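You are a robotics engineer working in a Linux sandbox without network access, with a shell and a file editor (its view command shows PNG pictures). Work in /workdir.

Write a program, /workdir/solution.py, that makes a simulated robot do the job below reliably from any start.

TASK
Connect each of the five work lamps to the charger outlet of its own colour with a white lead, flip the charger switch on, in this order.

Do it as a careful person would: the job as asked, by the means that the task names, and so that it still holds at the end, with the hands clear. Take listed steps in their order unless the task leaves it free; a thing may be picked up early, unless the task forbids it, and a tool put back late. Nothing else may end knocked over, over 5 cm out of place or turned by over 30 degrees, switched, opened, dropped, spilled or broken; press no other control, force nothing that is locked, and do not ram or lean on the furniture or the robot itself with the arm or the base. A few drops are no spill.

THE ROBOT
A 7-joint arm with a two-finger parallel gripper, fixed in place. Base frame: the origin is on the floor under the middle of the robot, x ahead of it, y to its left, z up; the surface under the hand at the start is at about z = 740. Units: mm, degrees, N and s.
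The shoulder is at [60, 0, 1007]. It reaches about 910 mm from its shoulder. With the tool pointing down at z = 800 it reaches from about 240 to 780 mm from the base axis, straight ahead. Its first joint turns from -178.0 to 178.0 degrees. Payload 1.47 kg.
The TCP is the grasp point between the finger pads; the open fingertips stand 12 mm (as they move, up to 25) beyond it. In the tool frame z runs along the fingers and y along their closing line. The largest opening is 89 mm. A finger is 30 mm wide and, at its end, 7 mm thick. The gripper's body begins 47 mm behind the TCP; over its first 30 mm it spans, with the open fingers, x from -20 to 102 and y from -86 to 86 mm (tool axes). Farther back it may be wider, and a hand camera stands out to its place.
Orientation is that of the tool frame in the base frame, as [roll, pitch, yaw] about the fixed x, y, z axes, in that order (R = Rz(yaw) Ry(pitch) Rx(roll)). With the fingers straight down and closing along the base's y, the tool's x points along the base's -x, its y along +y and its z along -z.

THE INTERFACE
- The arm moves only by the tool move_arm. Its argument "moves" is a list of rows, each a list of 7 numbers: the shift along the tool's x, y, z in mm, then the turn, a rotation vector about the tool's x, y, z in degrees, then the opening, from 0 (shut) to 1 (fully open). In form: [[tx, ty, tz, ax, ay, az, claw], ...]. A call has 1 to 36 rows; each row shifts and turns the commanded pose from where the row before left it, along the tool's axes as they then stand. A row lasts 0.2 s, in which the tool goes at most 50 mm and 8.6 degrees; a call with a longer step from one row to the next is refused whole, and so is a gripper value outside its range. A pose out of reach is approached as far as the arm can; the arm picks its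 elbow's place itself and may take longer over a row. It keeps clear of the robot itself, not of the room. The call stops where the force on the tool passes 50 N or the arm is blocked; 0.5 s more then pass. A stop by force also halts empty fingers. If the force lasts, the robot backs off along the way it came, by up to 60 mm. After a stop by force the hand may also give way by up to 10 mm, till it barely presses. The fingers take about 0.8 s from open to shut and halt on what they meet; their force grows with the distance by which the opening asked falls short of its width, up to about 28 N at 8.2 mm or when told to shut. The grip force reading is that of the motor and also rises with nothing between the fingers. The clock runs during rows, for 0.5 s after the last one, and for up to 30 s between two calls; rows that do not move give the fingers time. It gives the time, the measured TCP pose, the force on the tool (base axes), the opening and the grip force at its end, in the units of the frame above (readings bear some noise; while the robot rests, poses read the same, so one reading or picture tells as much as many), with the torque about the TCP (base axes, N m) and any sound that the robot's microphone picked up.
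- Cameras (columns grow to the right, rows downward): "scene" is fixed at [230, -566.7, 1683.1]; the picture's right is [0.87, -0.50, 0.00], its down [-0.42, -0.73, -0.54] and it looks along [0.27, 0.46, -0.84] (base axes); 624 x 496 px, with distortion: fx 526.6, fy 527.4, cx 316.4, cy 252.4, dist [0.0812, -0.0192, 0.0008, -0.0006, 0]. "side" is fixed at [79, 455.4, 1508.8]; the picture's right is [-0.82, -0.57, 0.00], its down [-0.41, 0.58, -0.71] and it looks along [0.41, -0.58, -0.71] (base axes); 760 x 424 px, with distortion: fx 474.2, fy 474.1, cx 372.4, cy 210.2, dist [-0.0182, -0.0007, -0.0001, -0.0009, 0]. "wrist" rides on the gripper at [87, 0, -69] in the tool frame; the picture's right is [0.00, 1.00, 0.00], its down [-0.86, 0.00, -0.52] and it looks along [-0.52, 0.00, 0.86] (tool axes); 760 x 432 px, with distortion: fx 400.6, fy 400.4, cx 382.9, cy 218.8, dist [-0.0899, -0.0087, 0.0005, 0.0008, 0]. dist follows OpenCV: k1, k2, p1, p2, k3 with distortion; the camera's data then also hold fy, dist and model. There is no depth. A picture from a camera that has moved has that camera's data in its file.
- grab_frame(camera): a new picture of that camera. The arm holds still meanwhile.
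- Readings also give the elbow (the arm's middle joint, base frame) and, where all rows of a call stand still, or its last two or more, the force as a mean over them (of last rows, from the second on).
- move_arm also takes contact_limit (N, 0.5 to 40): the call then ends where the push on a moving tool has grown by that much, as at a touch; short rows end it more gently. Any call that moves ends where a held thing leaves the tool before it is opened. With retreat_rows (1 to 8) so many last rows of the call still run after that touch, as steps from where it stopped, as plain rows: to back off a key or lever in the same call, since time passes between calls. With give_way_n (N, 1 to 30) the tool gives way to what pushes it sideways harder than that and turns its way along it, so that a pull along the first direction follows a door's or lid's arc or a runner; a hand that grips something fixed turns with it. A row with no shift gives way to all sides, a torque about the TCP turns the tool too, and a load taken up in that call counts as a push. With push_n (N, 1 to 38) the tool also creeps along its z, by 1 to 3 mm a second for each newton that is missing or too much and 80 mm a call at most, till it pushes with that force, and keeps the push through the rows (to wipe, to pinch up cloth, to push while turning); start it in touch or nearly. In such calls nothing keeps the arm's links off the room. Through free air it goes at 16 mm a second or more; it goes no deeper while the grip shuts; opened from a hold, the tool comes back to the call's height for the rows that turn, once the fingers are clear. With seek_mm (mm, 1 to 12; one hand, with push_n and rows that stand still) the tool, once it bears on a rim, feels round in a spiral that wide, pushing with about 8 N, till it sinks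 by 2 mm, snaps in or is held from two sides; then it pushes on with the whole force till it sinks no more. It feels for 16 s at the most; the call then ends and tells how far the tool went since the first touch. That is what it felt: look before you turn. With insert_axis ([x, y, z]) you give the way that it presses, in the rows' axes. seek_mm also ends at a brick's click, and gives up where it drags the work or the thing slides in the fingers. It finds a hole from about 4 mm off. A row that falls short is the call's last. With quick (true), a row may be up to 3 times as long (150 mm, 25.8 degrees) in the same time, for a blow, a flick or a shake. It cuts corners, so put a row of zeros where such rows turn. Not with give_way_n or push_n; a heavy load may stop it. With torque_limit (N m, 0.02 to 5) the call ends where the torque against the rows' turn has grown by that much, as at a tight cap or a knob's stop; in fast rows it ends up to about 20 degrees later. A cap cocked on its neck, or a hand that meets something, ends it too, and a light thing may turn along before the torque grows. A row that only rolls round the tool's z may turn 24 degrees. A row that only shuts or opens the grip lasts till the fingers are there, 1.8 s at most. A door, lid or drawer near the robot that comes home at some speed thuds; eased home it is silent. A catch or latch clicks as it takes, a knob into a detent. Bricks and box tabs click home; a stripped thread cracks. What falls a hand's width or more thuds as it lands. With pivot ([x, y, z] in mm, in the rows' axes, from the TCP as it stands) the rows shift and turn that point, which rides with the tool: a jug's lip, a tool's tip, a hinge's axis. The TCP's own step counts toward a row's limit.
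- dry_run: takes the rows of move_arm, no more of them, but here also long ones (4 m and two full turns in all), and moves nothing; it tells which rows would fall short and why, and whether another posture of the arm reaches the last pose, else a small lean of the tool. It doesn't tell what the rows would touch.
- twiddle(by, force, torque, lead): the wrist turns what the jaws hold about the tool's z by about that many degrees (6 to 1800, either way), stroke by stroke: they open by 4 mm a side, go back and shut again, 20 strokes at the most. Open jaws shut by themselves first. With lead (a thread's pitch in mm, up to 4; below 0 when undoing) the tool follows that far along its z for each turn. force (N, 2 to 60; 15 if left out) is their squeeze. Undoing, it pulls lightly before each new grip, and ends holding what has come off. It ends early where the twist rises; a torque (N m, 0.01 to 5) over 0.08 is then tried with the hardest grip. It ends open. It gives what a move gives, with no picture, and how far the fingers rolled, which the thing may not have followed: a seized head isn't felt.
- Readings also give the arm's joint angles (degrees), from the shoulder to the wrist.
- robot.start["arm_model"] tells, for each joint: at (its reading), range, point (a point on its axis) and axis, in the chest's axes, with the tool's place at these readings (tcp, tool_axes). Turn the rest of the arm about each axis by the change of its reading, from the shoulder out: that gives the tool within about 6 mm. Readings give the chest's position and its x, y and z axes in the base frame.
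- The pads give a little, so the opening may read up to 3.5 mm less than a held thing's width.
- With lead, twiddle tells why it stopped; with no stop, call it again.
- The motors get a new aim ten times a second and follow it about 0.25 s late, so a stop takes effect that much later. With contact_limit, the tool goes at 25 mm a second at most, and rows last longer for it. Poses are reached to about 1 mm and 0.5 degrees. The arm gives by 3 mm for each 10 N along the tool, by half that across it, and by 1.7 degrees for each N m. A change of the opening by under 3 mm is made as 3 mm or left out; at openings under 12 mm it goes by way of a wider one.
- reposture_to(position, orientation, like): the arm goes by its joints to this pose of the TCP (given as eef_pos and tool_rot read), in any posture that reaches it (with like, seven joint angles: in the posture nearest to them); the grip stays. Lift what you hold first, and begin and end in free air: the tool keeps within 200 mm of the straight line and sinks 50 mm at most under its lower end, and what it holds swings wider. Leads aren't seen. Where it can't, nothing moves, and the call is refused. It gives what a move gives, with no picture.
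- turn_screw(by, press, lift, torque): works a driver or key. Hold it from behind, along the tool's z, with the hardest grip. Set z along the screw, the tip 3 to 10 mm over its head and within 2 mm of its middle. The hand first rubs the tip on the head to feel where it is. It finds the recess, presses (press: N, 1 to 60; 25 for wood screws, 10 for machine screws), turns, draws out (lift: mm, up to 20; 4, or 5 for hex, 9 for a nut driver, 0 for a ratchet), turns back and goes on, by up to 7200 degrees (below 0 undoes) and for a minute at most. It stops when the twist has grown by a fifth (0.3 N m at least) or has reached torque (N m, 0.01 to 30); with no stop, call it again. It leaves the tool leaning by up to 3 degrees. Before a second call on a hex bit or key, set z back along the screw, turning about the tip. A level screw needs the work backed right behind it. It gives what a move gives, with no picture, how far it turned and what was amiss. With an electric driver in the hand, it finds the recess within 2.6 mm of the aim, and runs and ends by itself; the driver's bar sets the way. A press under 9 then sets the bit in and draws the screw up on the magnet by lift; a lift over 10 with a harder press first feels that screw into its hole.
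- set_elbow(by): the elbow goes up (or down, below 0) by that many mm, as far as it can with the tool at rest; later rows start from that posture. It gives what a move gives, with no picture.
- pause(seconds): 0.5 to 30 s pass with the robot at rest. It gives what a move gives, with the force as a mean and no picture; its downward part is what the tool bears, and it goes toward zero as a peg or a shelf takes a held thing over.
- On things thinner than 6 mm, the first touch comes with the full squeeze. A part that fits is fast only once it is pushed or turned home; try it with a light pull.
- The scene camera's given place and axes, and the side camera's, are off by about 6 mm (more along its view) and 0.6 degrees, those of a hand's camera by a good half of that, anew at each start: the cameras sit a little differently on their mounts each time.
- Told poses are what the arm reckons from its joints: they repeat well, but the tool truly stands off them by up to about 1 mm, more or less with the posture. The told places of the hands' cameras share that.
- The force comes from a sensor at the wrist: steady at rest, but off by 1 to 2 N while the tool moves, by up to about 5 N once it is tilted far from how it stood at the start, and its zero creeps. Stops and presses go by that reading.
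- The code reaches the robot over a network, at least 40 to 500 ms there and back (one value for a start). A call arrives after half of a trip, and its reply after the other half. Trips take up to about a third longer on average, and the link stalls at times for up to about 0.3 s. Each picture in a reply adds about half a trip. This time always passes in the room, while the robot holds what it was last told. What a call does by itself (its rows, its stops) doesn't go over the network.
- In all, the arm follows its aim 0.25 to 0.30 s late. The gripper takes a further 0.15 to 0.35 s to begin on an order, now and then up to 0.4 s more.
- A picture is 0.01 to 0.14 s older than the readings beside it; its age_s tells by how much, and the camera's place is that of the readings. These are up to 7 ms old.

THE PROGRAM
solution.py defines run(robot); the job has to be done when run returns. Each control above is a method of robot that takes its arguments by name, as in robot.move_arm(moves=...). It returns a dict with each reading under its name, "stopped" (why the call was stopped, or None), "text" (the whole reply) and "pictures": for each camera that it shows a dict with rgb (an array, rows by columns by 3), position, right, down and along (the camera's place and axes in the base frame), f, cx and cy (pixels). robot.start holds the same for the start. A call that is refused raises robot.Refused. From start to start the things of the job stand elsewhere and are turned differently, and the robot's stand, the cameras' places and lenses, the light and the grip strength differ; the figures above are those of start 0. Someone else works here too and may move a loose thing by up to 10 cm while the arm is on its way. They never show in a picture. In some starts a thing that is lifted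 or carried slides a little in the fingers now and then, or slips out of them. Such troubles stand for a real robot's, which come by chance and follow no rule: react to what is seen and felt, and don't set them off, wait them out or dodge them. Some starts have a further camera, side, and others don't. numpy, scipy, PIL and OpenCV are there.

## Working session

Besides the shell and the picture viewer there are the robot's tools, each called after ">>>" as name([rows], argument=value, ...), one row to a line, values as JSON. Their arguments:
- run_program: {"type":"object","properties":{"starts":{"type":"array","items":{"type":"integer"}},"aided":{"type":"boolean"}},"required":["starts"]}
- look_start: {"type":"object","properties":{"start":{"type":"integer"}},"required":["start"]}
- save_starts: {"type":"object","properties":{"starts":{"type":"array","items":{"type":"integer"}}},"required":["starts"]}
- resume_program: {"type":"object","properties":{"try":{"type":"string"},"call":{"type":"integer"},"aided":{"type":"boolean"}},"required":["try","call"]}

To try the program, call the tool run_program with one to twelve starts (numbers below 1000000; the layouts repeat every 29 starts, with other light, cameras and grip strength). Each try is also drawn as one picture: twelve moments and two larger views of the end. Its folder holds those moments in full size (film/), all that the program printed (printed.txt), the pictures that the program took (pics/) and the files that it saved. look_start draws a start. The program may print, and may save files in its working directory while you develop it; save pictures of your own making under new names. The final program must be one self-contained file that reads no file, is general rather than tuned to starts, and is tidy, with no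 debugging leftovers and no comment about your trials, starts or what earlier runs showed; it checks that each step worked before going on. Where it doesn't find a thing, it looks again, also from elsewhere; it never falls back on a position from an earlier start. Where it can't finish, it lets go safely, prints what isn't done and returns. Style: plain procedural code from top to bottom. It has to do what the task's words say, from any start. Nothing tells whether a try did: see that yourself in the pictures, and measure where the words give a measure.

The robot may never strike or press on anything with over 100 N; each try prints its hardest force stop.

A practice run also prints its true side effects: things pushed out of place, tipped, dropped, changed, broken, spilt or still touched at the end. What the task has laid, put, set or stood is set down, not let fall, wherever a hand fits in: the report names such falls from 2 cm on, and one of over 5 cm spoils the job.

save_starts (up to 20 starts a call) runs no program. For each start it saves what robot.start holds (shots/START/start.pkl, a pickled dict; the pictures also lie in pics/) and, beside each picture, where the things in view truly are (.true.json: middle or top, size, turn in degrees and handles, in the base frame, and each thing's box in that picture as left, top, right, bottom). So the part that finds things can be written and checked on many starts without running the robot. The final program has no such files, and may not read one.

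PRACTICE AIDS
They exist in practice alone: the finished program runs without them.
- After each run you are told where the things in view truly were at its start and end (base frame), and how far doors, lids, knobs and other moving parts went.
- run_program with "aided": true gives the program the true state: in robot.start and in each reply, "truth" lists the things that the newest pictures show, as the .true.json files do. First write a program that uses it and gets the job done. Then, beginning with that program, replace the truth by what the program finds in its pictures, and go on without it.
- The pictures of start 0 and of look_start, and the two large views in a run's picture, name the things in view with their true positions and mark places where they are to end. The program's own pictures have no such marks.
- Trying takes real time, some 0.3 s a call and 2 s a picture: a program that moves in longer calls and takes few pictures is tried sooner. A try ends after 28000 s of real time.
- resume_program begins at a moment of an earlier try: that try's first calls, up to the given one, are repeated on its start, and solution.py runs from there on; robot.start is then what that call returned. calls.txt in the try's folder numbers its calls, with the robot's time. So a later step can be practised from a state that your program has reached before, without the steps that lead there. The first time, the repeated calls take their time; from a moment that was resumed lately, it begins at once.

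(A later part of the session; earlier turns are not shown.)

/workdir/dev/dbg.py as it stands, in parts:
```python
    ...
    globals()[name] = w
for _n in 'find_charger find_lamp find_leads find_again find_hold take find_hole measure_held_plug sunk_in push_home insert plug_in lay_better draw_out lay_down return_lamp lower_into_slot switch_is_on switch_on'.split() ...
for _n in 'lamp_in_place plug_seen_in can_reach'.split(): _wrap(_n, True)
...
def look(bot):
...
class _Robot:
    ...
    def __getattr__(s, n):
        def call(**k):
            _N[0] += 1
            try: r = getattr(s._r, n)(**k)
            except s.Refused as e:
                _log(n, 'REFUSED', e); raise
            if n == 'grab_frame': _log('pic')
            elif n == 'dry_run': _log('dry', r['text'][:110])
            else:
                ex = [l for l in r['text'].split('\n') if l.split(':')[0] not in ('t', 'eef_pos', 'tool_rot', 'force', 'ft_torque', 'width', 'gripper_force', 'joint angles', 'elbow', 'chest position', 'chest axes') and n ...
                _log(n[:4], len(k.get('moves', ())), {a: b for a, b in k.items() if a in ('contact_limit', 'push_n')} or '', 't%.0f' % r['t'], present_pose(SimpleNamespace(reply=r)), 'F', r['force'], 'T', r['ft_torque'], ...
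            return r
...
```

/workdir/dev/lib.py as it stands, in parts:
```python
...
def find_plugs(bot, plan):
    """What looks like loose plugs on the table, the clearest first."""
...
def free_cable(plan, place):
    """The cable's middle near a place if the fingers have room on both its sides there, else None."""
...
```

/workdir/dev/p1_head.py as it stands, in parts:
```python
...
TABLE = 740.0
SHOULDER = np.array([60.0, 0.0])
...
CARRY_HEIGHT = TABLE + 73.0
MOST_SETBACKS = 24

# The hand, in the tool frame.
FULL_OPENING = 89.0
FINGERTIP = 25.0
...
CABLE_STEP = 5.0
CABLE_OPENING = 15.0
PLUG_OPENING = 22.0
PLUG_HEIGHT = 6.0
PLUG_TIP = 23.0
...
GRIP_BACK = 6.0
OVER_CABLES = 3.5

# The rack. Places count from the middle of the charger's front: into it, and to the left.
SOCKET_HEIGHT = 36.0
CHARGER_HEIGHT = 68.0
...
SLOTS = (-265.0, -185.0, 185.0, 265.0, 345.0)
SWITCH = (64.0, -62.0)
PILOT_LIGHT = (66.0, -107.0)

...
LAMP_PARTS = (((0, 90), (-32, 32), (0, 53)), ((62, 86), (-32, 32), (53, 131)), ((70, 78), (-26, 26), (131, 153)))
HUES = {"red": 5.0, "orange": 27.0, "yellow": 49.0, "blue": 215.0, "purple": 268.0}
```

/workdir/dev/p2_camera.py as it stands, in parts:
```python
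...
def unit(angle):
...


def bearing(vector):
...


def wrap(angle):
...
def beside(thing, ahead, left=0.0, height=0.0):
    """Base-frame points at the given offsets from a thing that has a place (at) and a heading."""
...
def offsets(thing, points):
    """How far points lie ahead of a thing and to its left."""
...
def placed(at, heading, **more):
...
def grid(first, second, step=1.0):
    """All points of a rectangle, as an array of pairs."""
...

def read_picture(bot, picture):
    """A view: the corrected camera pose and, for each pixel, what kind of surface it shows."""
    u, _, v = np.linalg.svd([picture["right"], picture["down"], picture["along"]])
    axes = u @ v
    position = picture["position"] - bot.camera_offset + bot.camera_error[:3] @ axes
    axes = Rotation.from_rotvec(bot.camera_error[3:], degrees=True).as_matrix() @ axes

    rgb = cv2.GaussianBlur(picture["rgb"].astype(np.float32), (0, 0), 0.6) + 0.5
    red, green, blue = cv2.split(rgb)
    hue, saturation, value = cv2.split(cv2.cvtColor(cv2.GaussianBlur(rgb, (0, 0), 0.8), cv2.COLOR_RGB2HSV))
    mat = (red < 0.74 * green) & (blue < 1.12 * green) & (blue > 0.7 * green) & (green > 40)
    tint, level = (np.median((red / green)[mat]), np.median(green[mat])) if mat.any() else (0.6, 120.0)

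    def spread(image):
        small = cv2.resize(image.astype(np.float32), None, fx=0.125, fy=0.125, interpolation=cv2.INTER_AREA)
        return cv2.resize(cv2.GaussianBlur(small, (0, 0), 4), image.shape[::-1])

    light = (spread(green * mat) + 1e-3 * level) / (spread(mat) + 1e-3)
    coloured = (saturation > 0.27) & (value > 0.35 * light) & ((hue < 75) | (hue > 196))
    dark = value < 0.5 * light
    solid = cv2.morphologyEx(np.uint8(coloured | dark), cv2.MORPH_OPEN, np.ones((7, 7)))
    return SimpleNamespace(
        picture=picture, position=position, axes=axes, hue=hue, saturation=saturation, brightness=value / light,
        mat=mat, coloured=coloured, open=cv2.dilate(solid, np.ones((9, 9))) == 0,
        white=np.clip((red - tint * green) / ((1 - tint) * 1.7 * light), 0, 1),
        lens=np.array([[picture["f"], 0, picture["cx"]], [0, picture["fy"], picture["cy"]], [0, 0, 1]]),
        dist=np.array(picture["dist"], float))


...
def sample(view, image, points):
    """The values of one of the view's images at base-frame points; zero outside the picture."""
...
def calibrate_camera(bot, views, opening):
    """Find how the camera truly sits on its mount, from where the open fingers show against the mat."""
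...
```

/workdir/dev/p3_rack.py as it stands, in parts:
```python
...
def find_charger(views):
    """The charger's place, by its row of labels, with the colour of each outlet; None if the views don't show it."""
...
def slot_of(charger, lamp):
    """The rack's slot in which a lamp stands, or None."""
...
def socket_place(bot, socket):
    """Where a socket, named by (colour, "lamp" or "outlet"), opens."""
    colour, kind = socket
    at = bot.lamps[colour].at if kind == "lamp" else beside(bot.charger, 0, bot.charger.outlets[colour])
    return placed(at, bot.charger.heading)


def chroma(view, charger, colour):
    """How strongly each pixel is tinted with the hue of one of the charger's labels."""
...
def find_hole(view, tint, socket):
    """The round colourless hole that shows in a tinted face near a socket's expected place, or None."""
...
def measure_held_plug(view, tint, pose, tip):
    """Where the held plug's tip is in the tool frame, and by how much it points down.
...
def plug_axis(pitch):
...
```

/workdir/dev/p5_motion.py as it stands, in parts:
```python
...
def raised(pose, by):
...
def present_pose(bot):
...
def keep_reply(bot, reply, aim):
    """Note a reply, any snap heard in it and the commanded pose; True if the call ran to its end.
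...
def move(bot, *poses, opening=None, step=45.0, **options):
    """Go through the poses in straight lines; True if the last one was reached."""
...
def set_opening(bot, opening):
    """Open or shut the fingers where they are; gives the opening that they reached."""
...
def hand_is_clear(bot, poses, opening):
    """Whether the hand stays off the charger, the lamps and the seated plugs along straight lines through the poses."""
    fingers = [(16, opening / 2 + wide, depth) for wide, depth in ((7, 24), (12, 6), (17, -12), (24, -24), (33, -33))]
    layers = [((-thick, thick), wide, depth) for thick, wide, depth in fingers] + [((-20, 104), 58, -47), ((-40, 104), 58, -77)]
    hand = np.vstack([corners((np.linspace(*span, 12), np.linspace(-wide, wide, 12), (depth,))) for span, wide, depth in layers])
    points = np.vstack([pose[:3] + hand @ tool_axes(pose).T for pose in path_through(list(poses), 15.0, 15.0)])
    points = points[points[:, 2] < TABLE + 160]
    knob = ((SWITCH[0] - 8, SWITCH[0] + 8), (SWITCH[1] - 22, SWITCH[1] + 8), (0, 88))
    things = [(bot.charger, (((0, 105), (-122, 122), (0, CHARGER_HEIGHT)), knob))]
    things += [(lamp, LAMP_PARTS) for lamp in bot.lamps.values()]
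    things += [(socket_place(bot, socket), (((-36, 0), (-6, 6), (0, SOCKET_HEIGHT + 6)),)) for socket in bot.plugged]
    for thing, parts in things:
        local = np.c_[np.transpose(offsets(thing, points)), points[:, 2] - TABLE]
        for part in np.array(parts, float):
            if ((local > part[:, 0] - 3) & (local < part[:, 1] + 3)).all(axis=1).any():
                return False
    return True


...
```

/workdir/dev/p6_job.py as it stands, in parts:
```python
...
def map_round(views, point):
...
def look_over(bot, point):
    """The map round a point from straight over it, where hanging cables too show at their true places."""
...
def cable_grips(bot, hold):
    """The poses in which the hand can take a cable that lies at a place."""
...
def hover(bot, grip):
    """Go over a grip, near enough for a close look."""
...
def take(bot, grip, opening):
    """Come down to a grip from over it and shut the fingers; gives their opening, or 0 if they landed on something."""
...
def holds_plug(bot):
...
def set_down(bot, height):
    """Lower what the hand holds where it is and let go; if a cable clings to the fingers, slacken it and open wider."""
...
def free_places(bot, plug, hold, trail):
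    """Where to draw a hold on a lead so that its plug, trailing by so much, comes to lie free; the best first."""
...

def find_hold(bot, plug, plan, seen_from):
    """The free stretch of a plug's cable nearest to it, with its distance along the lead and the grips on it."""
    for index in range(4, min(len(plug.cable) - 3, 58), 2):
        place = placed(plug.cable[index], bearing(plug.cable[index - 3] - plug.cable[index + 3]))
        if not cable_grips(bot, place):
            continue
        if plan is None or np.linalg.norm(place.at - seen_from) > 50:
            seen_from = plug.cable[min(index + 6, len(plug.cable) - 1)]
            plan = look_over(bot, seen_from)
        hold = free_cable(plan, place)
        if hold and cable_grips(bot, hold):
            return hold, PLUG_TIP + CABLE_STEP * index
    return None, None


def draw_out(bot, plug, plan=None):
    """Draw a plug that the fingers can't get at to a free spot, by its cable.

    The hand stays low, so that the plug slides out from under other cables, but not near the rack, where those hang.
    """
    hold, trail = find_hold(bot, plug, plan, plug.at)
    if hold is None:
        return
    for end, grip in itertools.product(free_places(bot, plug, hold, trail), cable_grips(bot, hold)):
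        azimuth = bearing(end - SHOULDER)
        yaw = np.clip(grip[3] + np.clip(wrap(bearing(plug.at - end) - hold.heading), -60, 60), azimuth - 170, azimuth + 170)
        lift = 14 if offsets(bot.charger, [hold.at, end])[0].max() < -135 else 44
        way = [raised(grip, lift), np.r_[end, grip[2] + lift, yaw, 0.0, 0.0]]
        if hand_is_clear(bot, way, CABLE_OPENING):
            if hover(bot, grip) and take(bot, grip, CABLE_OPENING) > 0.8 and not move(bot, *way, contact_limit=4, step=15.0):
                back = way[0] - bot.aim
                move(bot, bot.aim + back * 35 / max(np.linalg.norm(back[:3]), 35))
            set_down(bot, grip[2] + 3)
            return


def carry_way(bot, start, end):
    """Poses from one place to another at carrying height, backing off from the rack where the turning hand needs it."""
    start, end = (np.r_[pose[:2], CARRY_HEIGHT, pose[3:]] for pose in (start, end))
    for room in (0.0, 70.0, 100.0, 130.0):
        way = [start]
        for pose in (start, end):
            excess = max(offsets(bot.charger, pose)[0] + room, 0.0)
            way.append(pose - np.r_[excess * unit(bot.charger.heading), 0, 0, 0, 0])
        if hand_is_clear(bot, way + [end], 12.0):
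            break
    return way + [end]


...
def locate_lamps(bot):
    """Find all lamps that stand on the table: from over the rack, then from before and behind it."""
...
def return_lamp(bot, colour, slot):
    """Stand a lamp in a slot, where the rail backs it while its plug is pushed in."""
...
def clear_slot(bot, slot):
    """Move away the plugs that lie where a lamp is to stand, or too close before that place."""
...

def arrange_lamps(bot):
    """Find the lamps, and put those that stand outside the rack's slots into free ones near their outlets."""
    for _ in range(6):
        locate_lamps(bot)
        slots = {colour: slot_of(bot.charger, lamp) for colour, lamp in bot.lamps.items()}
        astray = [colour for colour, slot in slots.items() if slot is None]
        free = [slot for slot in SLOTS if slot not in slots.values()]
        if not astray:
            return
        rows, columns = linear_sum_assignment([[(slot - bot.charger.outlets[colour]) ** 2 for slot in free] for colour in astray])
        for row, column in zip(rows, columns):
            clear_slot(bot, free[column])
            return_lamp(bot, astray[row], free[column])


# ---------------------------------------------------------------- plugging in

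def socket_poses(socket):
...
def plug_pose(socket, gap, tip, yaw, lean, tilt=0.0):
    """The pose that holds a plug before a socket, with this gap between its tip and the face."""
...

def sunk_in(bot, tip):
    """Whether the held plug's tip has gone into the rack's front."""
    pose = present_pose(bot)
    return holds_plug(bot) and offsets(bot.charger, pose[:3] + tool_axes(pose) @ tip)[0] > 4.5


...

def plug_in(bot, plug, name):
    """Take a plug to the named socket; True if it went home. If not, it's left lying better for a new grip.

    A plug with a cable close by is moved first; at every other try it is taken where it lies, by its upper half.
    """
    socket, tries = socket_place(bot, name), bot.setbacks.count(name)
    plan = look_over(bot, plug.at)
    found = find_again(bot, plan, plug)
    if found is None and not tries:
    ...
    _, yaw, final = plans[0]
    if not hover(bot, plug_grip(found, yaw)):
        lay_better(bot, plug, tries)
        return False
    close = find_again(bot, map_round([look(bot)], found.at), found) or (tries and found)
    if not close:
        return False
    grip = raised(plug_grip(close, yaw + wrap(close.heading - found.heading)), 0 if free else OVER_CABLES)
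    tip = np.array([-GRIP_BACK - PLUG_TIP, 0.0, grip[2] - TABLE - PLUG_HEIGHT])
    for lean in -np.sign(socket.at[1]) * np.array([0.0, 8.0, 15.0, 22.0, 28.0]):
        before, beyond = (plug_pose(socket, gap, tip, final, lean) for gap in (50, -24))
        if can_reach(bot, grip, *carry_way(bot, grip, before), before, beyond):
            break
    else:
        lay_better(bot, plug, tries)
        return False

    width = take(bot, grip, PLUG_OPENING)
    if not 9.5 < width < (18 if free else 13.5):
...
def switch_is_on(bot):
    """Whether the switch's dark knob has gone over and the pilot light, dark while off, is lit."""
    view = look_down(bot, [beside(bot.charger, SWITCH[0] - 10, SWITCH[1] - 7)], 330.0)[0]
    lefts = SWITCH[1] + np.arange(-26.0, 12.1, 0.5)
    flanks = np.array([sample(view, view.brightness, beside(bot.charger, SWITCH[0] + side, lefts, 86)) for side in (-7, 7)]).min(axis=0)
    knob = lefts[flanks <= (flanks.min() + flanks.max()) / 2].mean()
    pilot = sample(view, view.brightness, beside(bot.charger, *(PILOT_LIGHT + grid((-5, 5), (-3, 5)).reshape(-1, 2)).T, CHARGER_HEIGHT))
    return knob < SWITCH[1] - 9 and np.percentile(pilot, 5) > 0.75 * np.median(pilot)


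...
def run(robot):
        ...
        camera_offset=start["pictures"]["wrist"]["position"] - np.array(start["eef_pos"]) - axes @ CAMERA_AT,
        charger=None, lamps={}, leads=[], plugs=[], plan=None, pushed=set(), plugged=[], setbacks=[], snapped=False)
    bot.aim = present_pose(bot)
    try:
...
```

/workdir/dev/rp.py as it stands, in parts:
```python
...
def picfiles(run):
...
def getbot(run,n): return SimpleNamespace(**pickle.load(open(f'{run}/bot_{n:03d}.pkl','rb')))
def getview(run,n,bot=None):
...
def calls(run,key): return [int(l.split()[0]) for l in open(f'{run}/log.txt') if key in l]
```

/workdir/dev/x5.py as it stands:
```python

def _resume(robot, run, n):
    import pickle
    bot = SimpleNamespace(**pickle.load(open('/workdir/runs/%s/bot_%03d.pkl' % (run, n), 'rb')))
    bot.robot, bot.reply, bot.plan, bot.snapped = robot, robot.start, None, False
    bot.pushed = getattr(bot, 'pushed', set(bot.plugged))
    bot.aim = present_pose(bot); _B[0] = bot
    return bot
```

View /workdir/view/s.jpg

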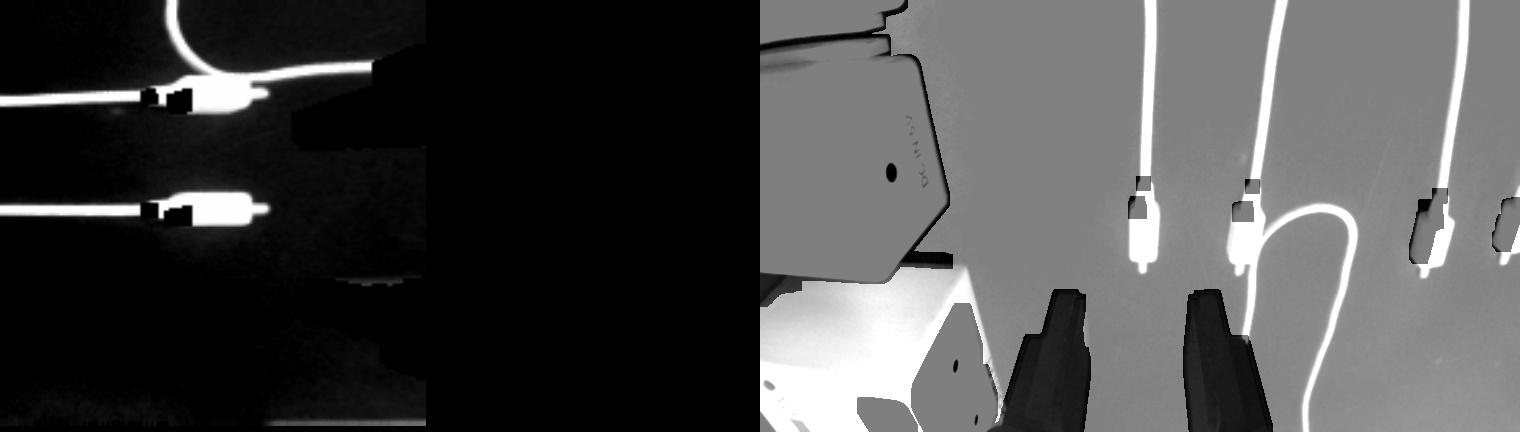

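```bash
cd /workdir/dev && mkdir -p old4 && cp p[1-6]_*.py old4/
python - <<'E'
def sub(f,a,b,n=1):
    s=open(f).read(); assert s.count(a)==n,(f,a,s.count(a)); open(f,'w').write(s.replace(a,b))
def between(f,a,b,new):
    s=open(f).read(); i=s.index(a); j=s.index(b,i); open(f,'w').write(s[:i]+new+s[j:])
# A
sub('p2_camera.py','''    rgb = cv2.GaussianBlur(picture["rgb"].astype(np.float32), (0, 0), 0.6) + 0.5
''','''    rgb = balanced(cv2.GaussianBlur(picture["rgb"].astype(np.float32), (0, 0), 0.6) + 0.5)
''')
sub('p2_camera.py','def read_picture(','''def balanced(rgb):
    """A picture without its colour cast, as told by the green mat."""
    ratios = (rgb / rgb[..., 1:2])[rgb[..., 1] > 60]
    mat = ratios[(np.abs(ratios - MAT_COLOUR) < 0.22).all(axis=1)]
    return rgb * np.float32(MAT_COLOUR / np.median(mat, axis=0)) if len(mat) > 5000 else rgb


def read_picture(''')
sub('p1_head.py','HUES = {','MAT_COLOUR = np.array([0.59, 1.0, 0.92])\nHUES = {')
# B
sub('p1_head.py','PILOT_LIGHT = (66.0, -107.0)','PILOT_LIGHT = (65.0, -110.0)')
sub('p6_job.py','grid((-5, 5), (-3, 5))','grid((-4, 4), (-4, 3))')
# C
sub('p5_motion.py','((7, 24), (12, 6), (17, -12), (24, -24), (33, -33))','((7, 24), (12, 6), (17, -12), (24, -24), (35, -31), (43, -36), (48, -42))')
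between('p6_job.py','def find_hold(','def carry_way(','''def find_hold(bot, plug, plan, seen_from):
    """The free stretch of a plug's cable nearest to it where no grip has failed yet, with its distance along the lead."""
    for index in range(4, min(len(plug.cable) - 3, 58), 2):
        place = placed(plug.cable[index], bearing(plug.cable[index - 3] - plug.cable[index + 3]))
        if not cable_grips(bot, place) or any(np.linalg.norm(place.at - failed) < 22 for failed in bot.failed_holds[-6:]):
            continue
        if plan is None or np.linalg.norm(place.at - seen_from) > 50:
            seen_from = plug.cable[min(index + 6, len(plug.cable) - 1)]
            plan = look_over(bot, seen_from)
        hold = free_cable(plan, place)
        if hold and cable_grips(bot, hold):
            return hold, PLUG_TIP + CABLE_STEP * index
    return None, None


def draw_out(bot, plug, plan=None):
    """Draw a plug that the fingers can't get at to a free spot, by its cable.

    The hand stays low, so that the plug slides out from under other cables, but not near the rack, where those hang.
    """
    hold, trail = find_hold(bot, plug, plan, plug.at)
    if hold is None:
        return
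    bot.failed_holds.append(hold.at)
    for end, grip in itertools.product(free_places(bot, plug, hold, trail), cable_grips(bot, hold)):
        azimuth = bearing(end - SHOULDER)
        yaw = np.clip(grip[3] + np.clip(wrap(bearing(plug.at - end) - hold.heading), -60, 60), azimuth - 170, azimuth + 170)
        lift = 14 if offsets(bot.charger, [hold.at, end])[0].max() < -135 else 44
        way = [raised(grip, lift), np.r_[end, grip[2] + lift, yaw, 0.0, 0.0]]
        if hand_is_clear(bot, way, CABLE_OPENING):
            if hover(bot, grip) and take(bot, grip, CABLE_OPENING) > 0.8:
                if move(bot, *way, contact_limit=4, step=15.0):
                    bot.failed_holds.pop()
                else:
                    back = way[0] - bot.aim
                    move(bot, bot.aim + back * 35 / max(np.linalg.norm(back[:3]), 35))
            set_down(bot, grip[2] + 3)
            return


''')
sub('p6_job.py','setbacks=[], snapped=False)','setbacks=[], failed_holds=[], lamp_moves=0, snapped=False)')
# D
between('p6_job.py','def sunk_in(','def plug_in(','''def tip_is_caught(bot):
    """Whether the tip of the held plug sits in a hole, so that it can't be eased back and down."""
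    start = bot.aim
    eased = start - np.r_[2 * unit(bot.charger.heading), 0, 0, 0, 0]
    move(bot, eased)
    free = bot.reply["force"][2]
    move(bot, raised(eased, -4))
    caught = bot.reply["force"][2] - free > 2
    move(bot, start)
    return caught


def push_home(bot, hole, pitch, yaw, lean):
    """Get a plug home that has met the socket's face or hole without a snap; False if it doesn't go in.

    Beside the hole it feels its way in. Stuck in the hole it is let go, taken squarely and pushed harder.
    """
    if not tip_is_caught(bot):
        reply = bot.robot.move_arm(moves=[[0] * 7] * 5, push_n=24, seek_mm=5, insert_axis=plug_axis(pitch).tolist())
        keep_reply(bot, reply, bot.aim)
        bot.aim = present_pose(bot)
        if not bot.snapped and not tip_is_caught(bot):
            move(bot, bot.aim - np.r_[30 * unit(hole.heading), 0, 0, 0, 0], step=10.0)
            return False
    for force in (32, 36, 40):
        if bot.snapped or not holds_plug(bot):
            break
        set_opening(bot, PLUG_OPENING)
        move(bot, plug_pose(hole, -5, HELD_TIP, yaw, lean), step=10.0)
        if set_opening(bot, 0.0) > 8:
            move(bot, plug_pose(hole, -34, HELD_TIP, yaw, lean), contact_limit=force, step=2.0)
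    return bot.snapped or holds_plug(bot)


def insert(bot, name, tip, yaw, lean):
    """From before a socket, aim the held plug at its hole and push it in; True if it went home."""
    socket = socket_place(bot, name)
    for gap, side in ((17, 0), (12, 0), (26, 0), (20, 5), (20, -5)):
        guess = placed(beside(socket, 0, side), socket.heading)
        if not move(bot, plug_pose(guess, gap, tip, yaw, lean), contact_limit=7) or not holds_plug(bot):
            return False
        view = look(bot)
        tint = chroma(view, bot.charger, name[0])
        hole = find_hole(view, tint, guess)
        if hole:
            break
    tries = bot.setbacks.count(name)
    if not hole and not tries:
        return False
    hole = hole or socket
    tip, pitch = (tip, 0.0) if tries % 3 == 2 else measure_held_plug(view, tint, present_pose(bot), tip)
    tilt = -min(pitch, 30)
    backed = placed(beside(hole, -offsets(bot.charger, hole.at)[0]), hole.heading)
    move(bot, plug_pose(hole, 8, tip, yaw, lean, tilt), plug_pose(hole, 2, tip, yaw, lean, tilt), step=10.0)
    bot.snapped = False
    move(bot, plug_pose(backed, -22, tip, yaw, lean, tilt), contact_limit=22, step=4.0)
    return bot.snapped or (holds_plug(bot) and push_home(bot, backed, pitch, yaw, lean))


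''')
sub('p1_head.py','OVER_CABLES = 3.5\n','OVER_CABLES = 3.5\nHELD_TIP = np.array([-GRIP_BACK - PLUG_TIP, 0.0, FINGERTIP + 1.5 - PLUG_HEIGHT])\n')
sub('p6_job.py','''    tip = np.array([-GRIP_BACK - PLUG_TIP, 0.0, grip[2] - TABLE - PLUG_HEIGHT])
''','')
sub('p6_job.py','plug_pose(socket, gap, tip, final, lean) for gap in (50, -24)','plug_pose(socket, gap, HELD_TIP, final, lean) for gap in (50, -24)')
# E
between('p6_job.py','def arrange_lamps(','# ---------------------------------------------------------------- plugging in','''def arrange_lamps(bot):
    """Find the lamps, and put those outside the rack's slots that still need their plug into free slots near their outlets."""
    while True:
        locate_lamps(bot)
        slots = {colour: slot_of(bot.charger, lamp) for colour, lamp in bot.lamps.items()}
        astray = [colour for colour, slot in slots.items() if slot is None and (colour, "lamp") not in bot.pushed]
        free = [slot for slot in SLOTS if slot not in slots.values()]
        if not astray or bot.lamp_moves >= MOST_LAMP_MOVES:
            return
        rows, columns = linear_sum_assignment([[(slot - bot.charger.outlets[colour]) ** 2 for slot in free] for colour in astray])
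        for row, column in zip(rows, columns):
            clear_slot(bot, free[column])
            return_lamp(bot, astray[row], free[column])
            bot.lamp_moves += 1


''')
sub('p1_head.py','MOST_SETBACKS = 24\n','MOST_SETBACKS = 24\nMOST_LAMP_MOVES = 10\n')
sub('p3_rack.py','''    at = bot.lamps[colour].at if kind == "lamp" else beside(bot.charger, 0, bot.charger.outlets[colour])
    return placed(at, bot.charger.heading)
''','''    if kind == "outlet":
        return placed(beside(bot.charger, 0, bot.charger.outlets[colour]), bot.charger.heading)
    lamp = bot.lamps[colour]
    return placed(lamp.at, (lamp if slot_of(bot.charger, lamp) is None else bot.charger).heading)
''')
sub('dbg.py','sunk_in push_home','tip_is_caught push_home')
sub('dbg.py',"            _N[0] += 1\n","            _N[0] += 1\n            if _N[0] > 800: raise SystemExit('too many calls')\n")
sub('x5.py',"    bot.pushed =","    bot.failed_holds, bot.lamp_moves = [], 0\n    bot.pushed =")
E
bash build.sh dbg.py; cat > t.py <<'E'
from rp import *
import time
for run in ('022_start140','022_start134','022_start127'):
    run='/workdir/runs/'+run
    pf=picfiles(run);ks=sorted(pf);bot=getbot(run,ks[0]);old=getbot(run,ks[4])
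    t=time.time();views=[getview(run,k,bot) for k in ks[:3]];print(time.time()-t)
    calibrate_camera(bot,views,88.8);views=[read_picture(bot,v.picture) for v in views];c=find_charger(views)
    print(bot.camera_error,old.camera_error,c.at,old.charger.at,c.score,old.charger.score,{k:np.round(v,2) for k,v in c.tones.items()})
run='/workdir/runs/022_start140';bot=getbot(run,29);v=getview(run,29,bot)
print([(p.at,p.heading,round(p.score,2)) for p in find_plugs(bot,map_round([v],np.array([592.,-260])))])
for run in sorted(glob.glob('/workdir/runs/022_*')+glob.glob('/workdir/runs/016_*')):
    out=[]
    for k in calls(run,'switch_is_on')[-1:]+sorted(picfiles(run))[4:5]:
        bot=getbot(run,k);view=getview(run,k,bot)
        pilot = sample(view, view.brightness, beside(bot.charger, *(PILOT_LIGHT + grid((-4, 4), (-4, 3)).reshape(-1, 2)).T, CHARGER_HEIGHT))
        out.append('%.2f'%(np.percentile(pilot,5)/np.median(pilot)))
    print(out,end=' ')
E
python t.py
```

```text
0.5450341701507568
[ 1.64 -8.06  7.74  0.03  0.01  0.26] [ 1.64 -8.07  7.75  0.03  0.01  0.27] [ 676.27 -115.27] [ 676.33 -115.27] 0.9567812997201028 0.7863777029481043 {'red': array([5.64, 0.67], dtype=float32), 'orange': array([31.33,  0.69], dtype=float32), 'yellow': array([50.7 ,  0.81], dtype=float32), 'blue': array([215.84,   0.58], dtype=float32), 'purple': array([270.59,   0.43], dtype=float32)}
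0.43684959411621094
[-1.62 -0.59  2.37  0.01 -0.01  0.07] [-1.62 -0.6   2.38  0.01 -0.01  0.07] [ 674.59 -113.34] [ 674.69 -113.3 ] 0.9182348356817244 0.9051636839519609 {'red': array([5.62, 0.67], dtype=float32), 'orange': array([26.36,  0.72], dtype=float32), 'yellow': array([46.78,  0.81], dtype=float32), 'blue': array([214.93,   0.56], dtype=float32), 'purple': array([272.44,   0.42], dtype=float32)}
0.4228813648223877
[-0.98 -4.37 -2.06  0.04  0.02  0.08] [-0.97 -4.4  -2.19  0.04  0.02  0.09] [675.3  -63.89] [675.45 -63.71] 0.9406104652919502 0.928968174305474 {'red': array([5.72, 0.72], dtype=float32), 'orange': array([25.94,  0.75], dtype=float32), 'yellow': array([50.44,  0.63], dtype=float32), 'blue': array([215.76,   0.6 ], dtype=float32), 'purple': array([271.88,   0.45], dtype=float32)}
[(array([ 590., -260.]), 91.5, np.float64(0.89)), (array([ 546. , -260.5]), 91.5, np.float64(0.81))]
['0.93', '0.51'] ['0.94', '0.58'] ['0.51'] ['0.93', '0.49'] ['0.96', '0.56'] ['0.92', '0.49'] ['0.95', '0.51'] ['0.94', '0.51'] ['0.92', '0.53'] ['0.52'] ['0.92', '0.49'] ['0.48'] ['0.91', '0.45'] ['0.95', '0.53'] ['0.95', '0.47'] ['0.52'] ['0.93', '0.52'] ['0.93', '0.55'] ['0.93', '0.55'] ['0.91', '0.53'] ['0.50'] ['0.54'] ['0.94', '0.51'] ['0.94', '0.52'] 
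```

```bash
cd /workdir; ls; wc -l dev/p*.py solution.py
```

```text
dev
pics
runs
shots
solution.py
start0
view
    55 dev/p1_head.py
   170 dev/p2_camera.py
   187 dev/p3_rack.py
   217 dev/p4_leads.py
   152 dev/p5_motion.py
   578 dev/p6_job.py
  1430 solution.py
  2789 total
```

```bash
cd /workdir; cat dev/p1_head.py dev/p2_camera.py
```

```text
"""Connect each work lamp to the charger outlet of its colour, then switch the charger on.

Everything is found with the wrist camera. Lengths are in mm, angles in degrees, forces in N.
"""
import functools
import itertools
from types import SimpleNamespace

import cv2
import numpy as np
from scipy import ndimage
from scipy.optimize import least_squares, linear_sum_assignment
from scipy.spatial import ConvexHull
from scipy.spatial.transform import Rotation

TABLE = 740.0
SHOULDER = np.array([60.0, 0.0])
SAFE_HEIGHT = TABLE + 215.0
CARRY_HEIGHT = TABLE + 73.0
MOST_SETBACKS = 24
MOST_LAMP_MOVES = 10

# The hand, in the tool frame.
FULL_OPENING = 89.0
FINGERTIP = 25.0
CAMERA_AT = np.array([86.7, 0.0, -69.8])
CAMERA_AXES = np.array([[0.0, 1.0, 0.0], [-0.856, 0.0, -0.517], [-0.517, 0.0, 0.856]])
CAMERA_TILT = 31.1

# A lead. Places on a plug count from its middle towards its tip.
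CABLE_LENGTH = 427.0
CABLE_STEP = 5.0
CABLE_OPENING = 15.0
PLUG_OPENING = 22.0
PLUG_HEIGHT = 6.0
PLUG_TIP = 23.0
PLUG_SEATED = 13.0
GRIP_BACK = 6.0
OVER_CABLES = 3.5
HELD_TIP = np.array([-GRIP_BACK - PLUG_TIP, 0.0, FINGERTIP + 1.5 - PLUG_HEIGHT])

# The rack. Places count from the middle of the charger's front: into it, and to the left.
SOCKET_HEIGHT = 36.0
CHARGER_HEIGHT = 68.0
OUTLETS = (-88.0, -44.0, 0.0, 44.0, 88.0)
SLOTS = (-265.0, -185.0, 185.0, 265.0, 345.0)
SWITCH = (64.0, -62.0)
PILOT_LIGHT = (65.0, -110.0)

# A lamp, from the middle of its front: base, upright and handle as (x, y, z) ranges.
LAMP_PARTS = (((0, 90), (-32, 32), (0, 53)), ((62, 86), (-32, 32), (53, 131)), ((70, 78), (-26, 26), (131, 153)))
MAT_COLOUR = np.array([0.59, 1.0, 0.92])
HUES = {"red": 5.0, "orange": 27.0, "yellow": 49.0, "blue": 215.0, "purple": 268.0}


# ---------------------------------------------------------------- geometry

def unit(angle):
    return np.array([np.cos(np.radians(angle)), np.sin(np.radians(angle))])


def bearing(vector):
    return float(np.degrees(np.arctan2(vector[1], vector[0])))


def wrap(angle):
    return (angle + 180.0) % 360.0 - 180.0


def beside(thing, ahead, left=0.0, height=0.0):
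    """Base-frame points at the given offsets from a thing that has a place (at) and a heading."""
    ahead, left, height = np.broadcast_arrays(ahead, left, height)
    flat = thing.at + ahead[..., None] * unit(thing.heading) + left[..., None] * unit(thing.heading + 90)
    return np.concatenate([flat, TABLE + height[..., None]], axis=-1)


def offsets(thing, points):
    """How far points lie ahead of a thing and to its left."""
    flat = np.asarray(points)[..., :2] - thing.at
    return flat @ unit(thing.heading), flat @ unit(thing.heading + 90)


def placed(at, heading, **more):
    return SimpleNamespace(at=np.array(at[:2], float), heading=float(heading), **more)


def corners(ranges):
    return np.array(list(itertools.product(*ranges)), float)


def grid(first, second, step=1.0):
    """All points of a rectangle, as an array of pairs."""
    spans = [np.arange(low, high + step / 2, step) for low, high in (first, second)]
    return np.stack(np.meshgrid(*spans, indexing="ij"), axis=-1)


def distance_to(points, line):
    """How far points lie from a line through the given corners."""
    dense = np.vstack([np.linspace(start, end, 30) for start, end in zip(line, line[1:])])
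    return np.linalg.norm(np.asarray(points)[:, None] - dense[:, :2], axis=2).min(axis=1)


# ---------------------------------------------------------------- the wrist camera

def balanced(rgb):
    """A picture without its colour cast, as told by the green mat."""
    ratios = (rgb / rgb[..., 1:2])[rgb[..., 1] > 60]
    mat = ratios[(np.abs(ratios - MAT_COLOUR) < 0.22).all(axis=1)]
    return rgb * np.float32(MAT_COLOUR / np.median(mat, axis=0)) if len(mat) > 5000 else rgb


def read_picture(bot, picture):
    """A view: the corrected camera pose and, for each pixel, what kind of surface it shows."""
    u, _, v = np.linalg.svd([picture["right"], picture["down"], picture["along"]])
    axes = u @ v
    position = picture["position"] - bot.camera_offset + bot.camera_error[:3] @ axes
    axes = Rotation.from_rotvec(bot.camera_error[3:], degrees=True).as_matrix() @ axes

    rgb = balanced(cv2.GaussianBlur(picture["rgb"].astype(np.float32), (0, 0), 0.6) + 0.5)
    red, green, blue = cv2.split(rgb)
    hue, saturation, value = cv2.split(cv2.cvtColor(cv2.GaussianBlur(rgb, (0, 0), 0.8), cv2.COLOR_RGB2HSV))
    mat = (red < 0.74 * green) & (blue < 1.12 * green) & (blue > 0.7 * green) & (green > 40)
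    tint, level = (np.median((red / green)[mat]), np.median(green[mat])) if mat.any() else (0.6, 120.0)

    def spread(image):
        small = cv2.resize(image.astype(np.float32), None, fx=0.125, fy=0.125, interpolation=cv2.INTER_AREA)
        return cv2.resize(cv2.GaussianBlur(small, (0, 0), 4), image.shape[::-1])

    light = (spread(green * mat) + 1e-3 * level) / (spread(mat) + 1e-3)
    coloured = (saturation > 0.27) & (value > 0.35 * light) & ((hue < 75) | (hue > 196))
    dark = value < 0.5 * light
    solid = cv2.morphologyEx(np.uint8(coloured | dark), cv2.MORPH_OPEN, np.ones((7, 7)))
    return SimpleNamespace(
        picture=picture, position=position, axes=axes, hue=hue, saturation=saturation, brightness=value / light,
        mat=mat, coloured=coloured, open=cv2.dilate(solid, np.ones((9, 9))) == 0,
        white=np.clip((red - tint * green) / ((1 - tint) * 1.7 * light), 0, 1),
        lens=np.array([[picture["f"], 0, picture["cx"]], [0, picture["fy"], picture["cy"]], [0, 0, 1]]),
        dist=np.array(picture["dist"], float))


def look(bot):
    return read_picture(bot, bot.robot.grab_frame(camera="wrist")["pictures"]["wrist"])


def project(view, points):
    """Column and row at which base-frame points show."""
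    local = (points - view.position) @ view.axes.T
    depth = np.maximum(local[..., 2], 1.0)
    x, y = np.clip(local[..., 0] / depth, -1.4, 1.4), np.clip(local[..., 1] / depth, -1.0, 1.0)
    k1, k2, p1, p2 = view.dist[:4]
    r2 = x * x + y * y
    scale = 1 + r2 * (k1 + k2 * r2)
    x, y = x * scale + 2 * p1 * x * y + p2 * (r2 + 2 * x * x), y * scale + p1 * (r2 + 2 * y * y) + 2 * p2 * x * y
    return x * view.lens[0, 0] + view.lens[0, 2], y * view.lens[1, 1] + view.lens[1, 2]


def sample(view, image, points):
    """The values of one of the view's images at base-frame points; zero outside the picture."""
    return ndimage.map_coordinates(image.astype(np.float32), project(view, points)[::-1], order=1)


def slopes(view, mask):
    """The viewing directions of the masked pixels, as x/z and y/z in the camera's frame."""
    pixels = np.argwhere(mask)[:, None, ::-1].astype(np.float32)
    return cv2.undistortPoints(pixels, view.lens, view.dist)[:, 0].astype(float)


def depth_inside(parts, directions):
    """How far viewing directions lie inside the outline of convex parts given in the camera's frame."""
    depths = []
    for part in parts:
        edges = ConvexHull(part[:, :2] / np.maximum(part[:, 2:], 10.0)).equations
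        depths.append(-(directions @ edges[:, :2].T + edges[:, 2]).max(axis=1))
    return np.max(depths, axis=0)


def fit_outline(shape, guess, seen, prior):
    """Fit the numbers of a shape to silhouettes, coarsely first.

    shape(numbers, view) gives convex parts in the camera's frame; seen lists (view, inside, known) masks.
    """
    numbers = np.array(guess, float)
    for blur, stride in ((8.0, 4), (3.0, 2), (1.0, 1)):
        bands = []
        for view, inside, known in seen:
            mask = np.zeros_like(known)
            mask[::stride, ::stride] = known[::stride, ::stride]
            if mask.any():
                directions = slopes(view, mask)
                near = np.abs(depth_inside(shape(numbers, view), directions)) * view.lens[0, 0] < 6 * blur
                bands.append((view, directions[near], inside[mask][near]))

        def misfit(trial):
            errors = [0.5 + 0.5 * np.tanh(depth_inside(shape(trial, view), directions) * view.lens[0, 0] / blur) - inside
                      for view, directions, inside in bands]
            return np.concatenate(errors + [(trial - guess) * prior])

        numbers = least_squares(misfit, numbers, max_nfev=15, xtol=1e-4).x
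    return numbers


def finger_parts(opening):
    """The two open fingers and their pads, in the tool frame."""
    inner = opening / 2
    finger = corners(((-15.0, 15.0), (inner + 2.0, inner + 7.0), (-30.0, 12.2)))
    pad = corners(((-14.0, 14.0), (inner, inner + 2.0), (-30.0, 11.5)))
    return [part * (1, side, 1) for part in (finger, pad) for side in (1, -1)]


def calibrate_camera(bot, views, opening):
    """Find how the camera truly sits on its mount, from where the open fingers show against the mat."""
    parts = finger_parts(opening)

    def shape(error, view):
        axes = Rotation.from_rotvec(error[3:], degrees=True).as_matrix() @ CAMERA_AXES
        return [(part - CAMERA_AT - error[:3] @ CAMERA_AXES) @ axes.T for part in parts]

    green = np.median([view.brightness for view in views], axis=0)
    dark = np.clip((0.85 - green) / 0.4, 0, 1)
    known = np.zeros(dark.shape, bool)
    known[255:385] = True
    known[335:, :190] = known[335:, -190:] = False
    bot.camera_error = fit_outline(shape, np.zeros(6), [(views[0], dark, known)], np.array([0.05] * 3 + [10.0, 10.0, 1.0]))
```

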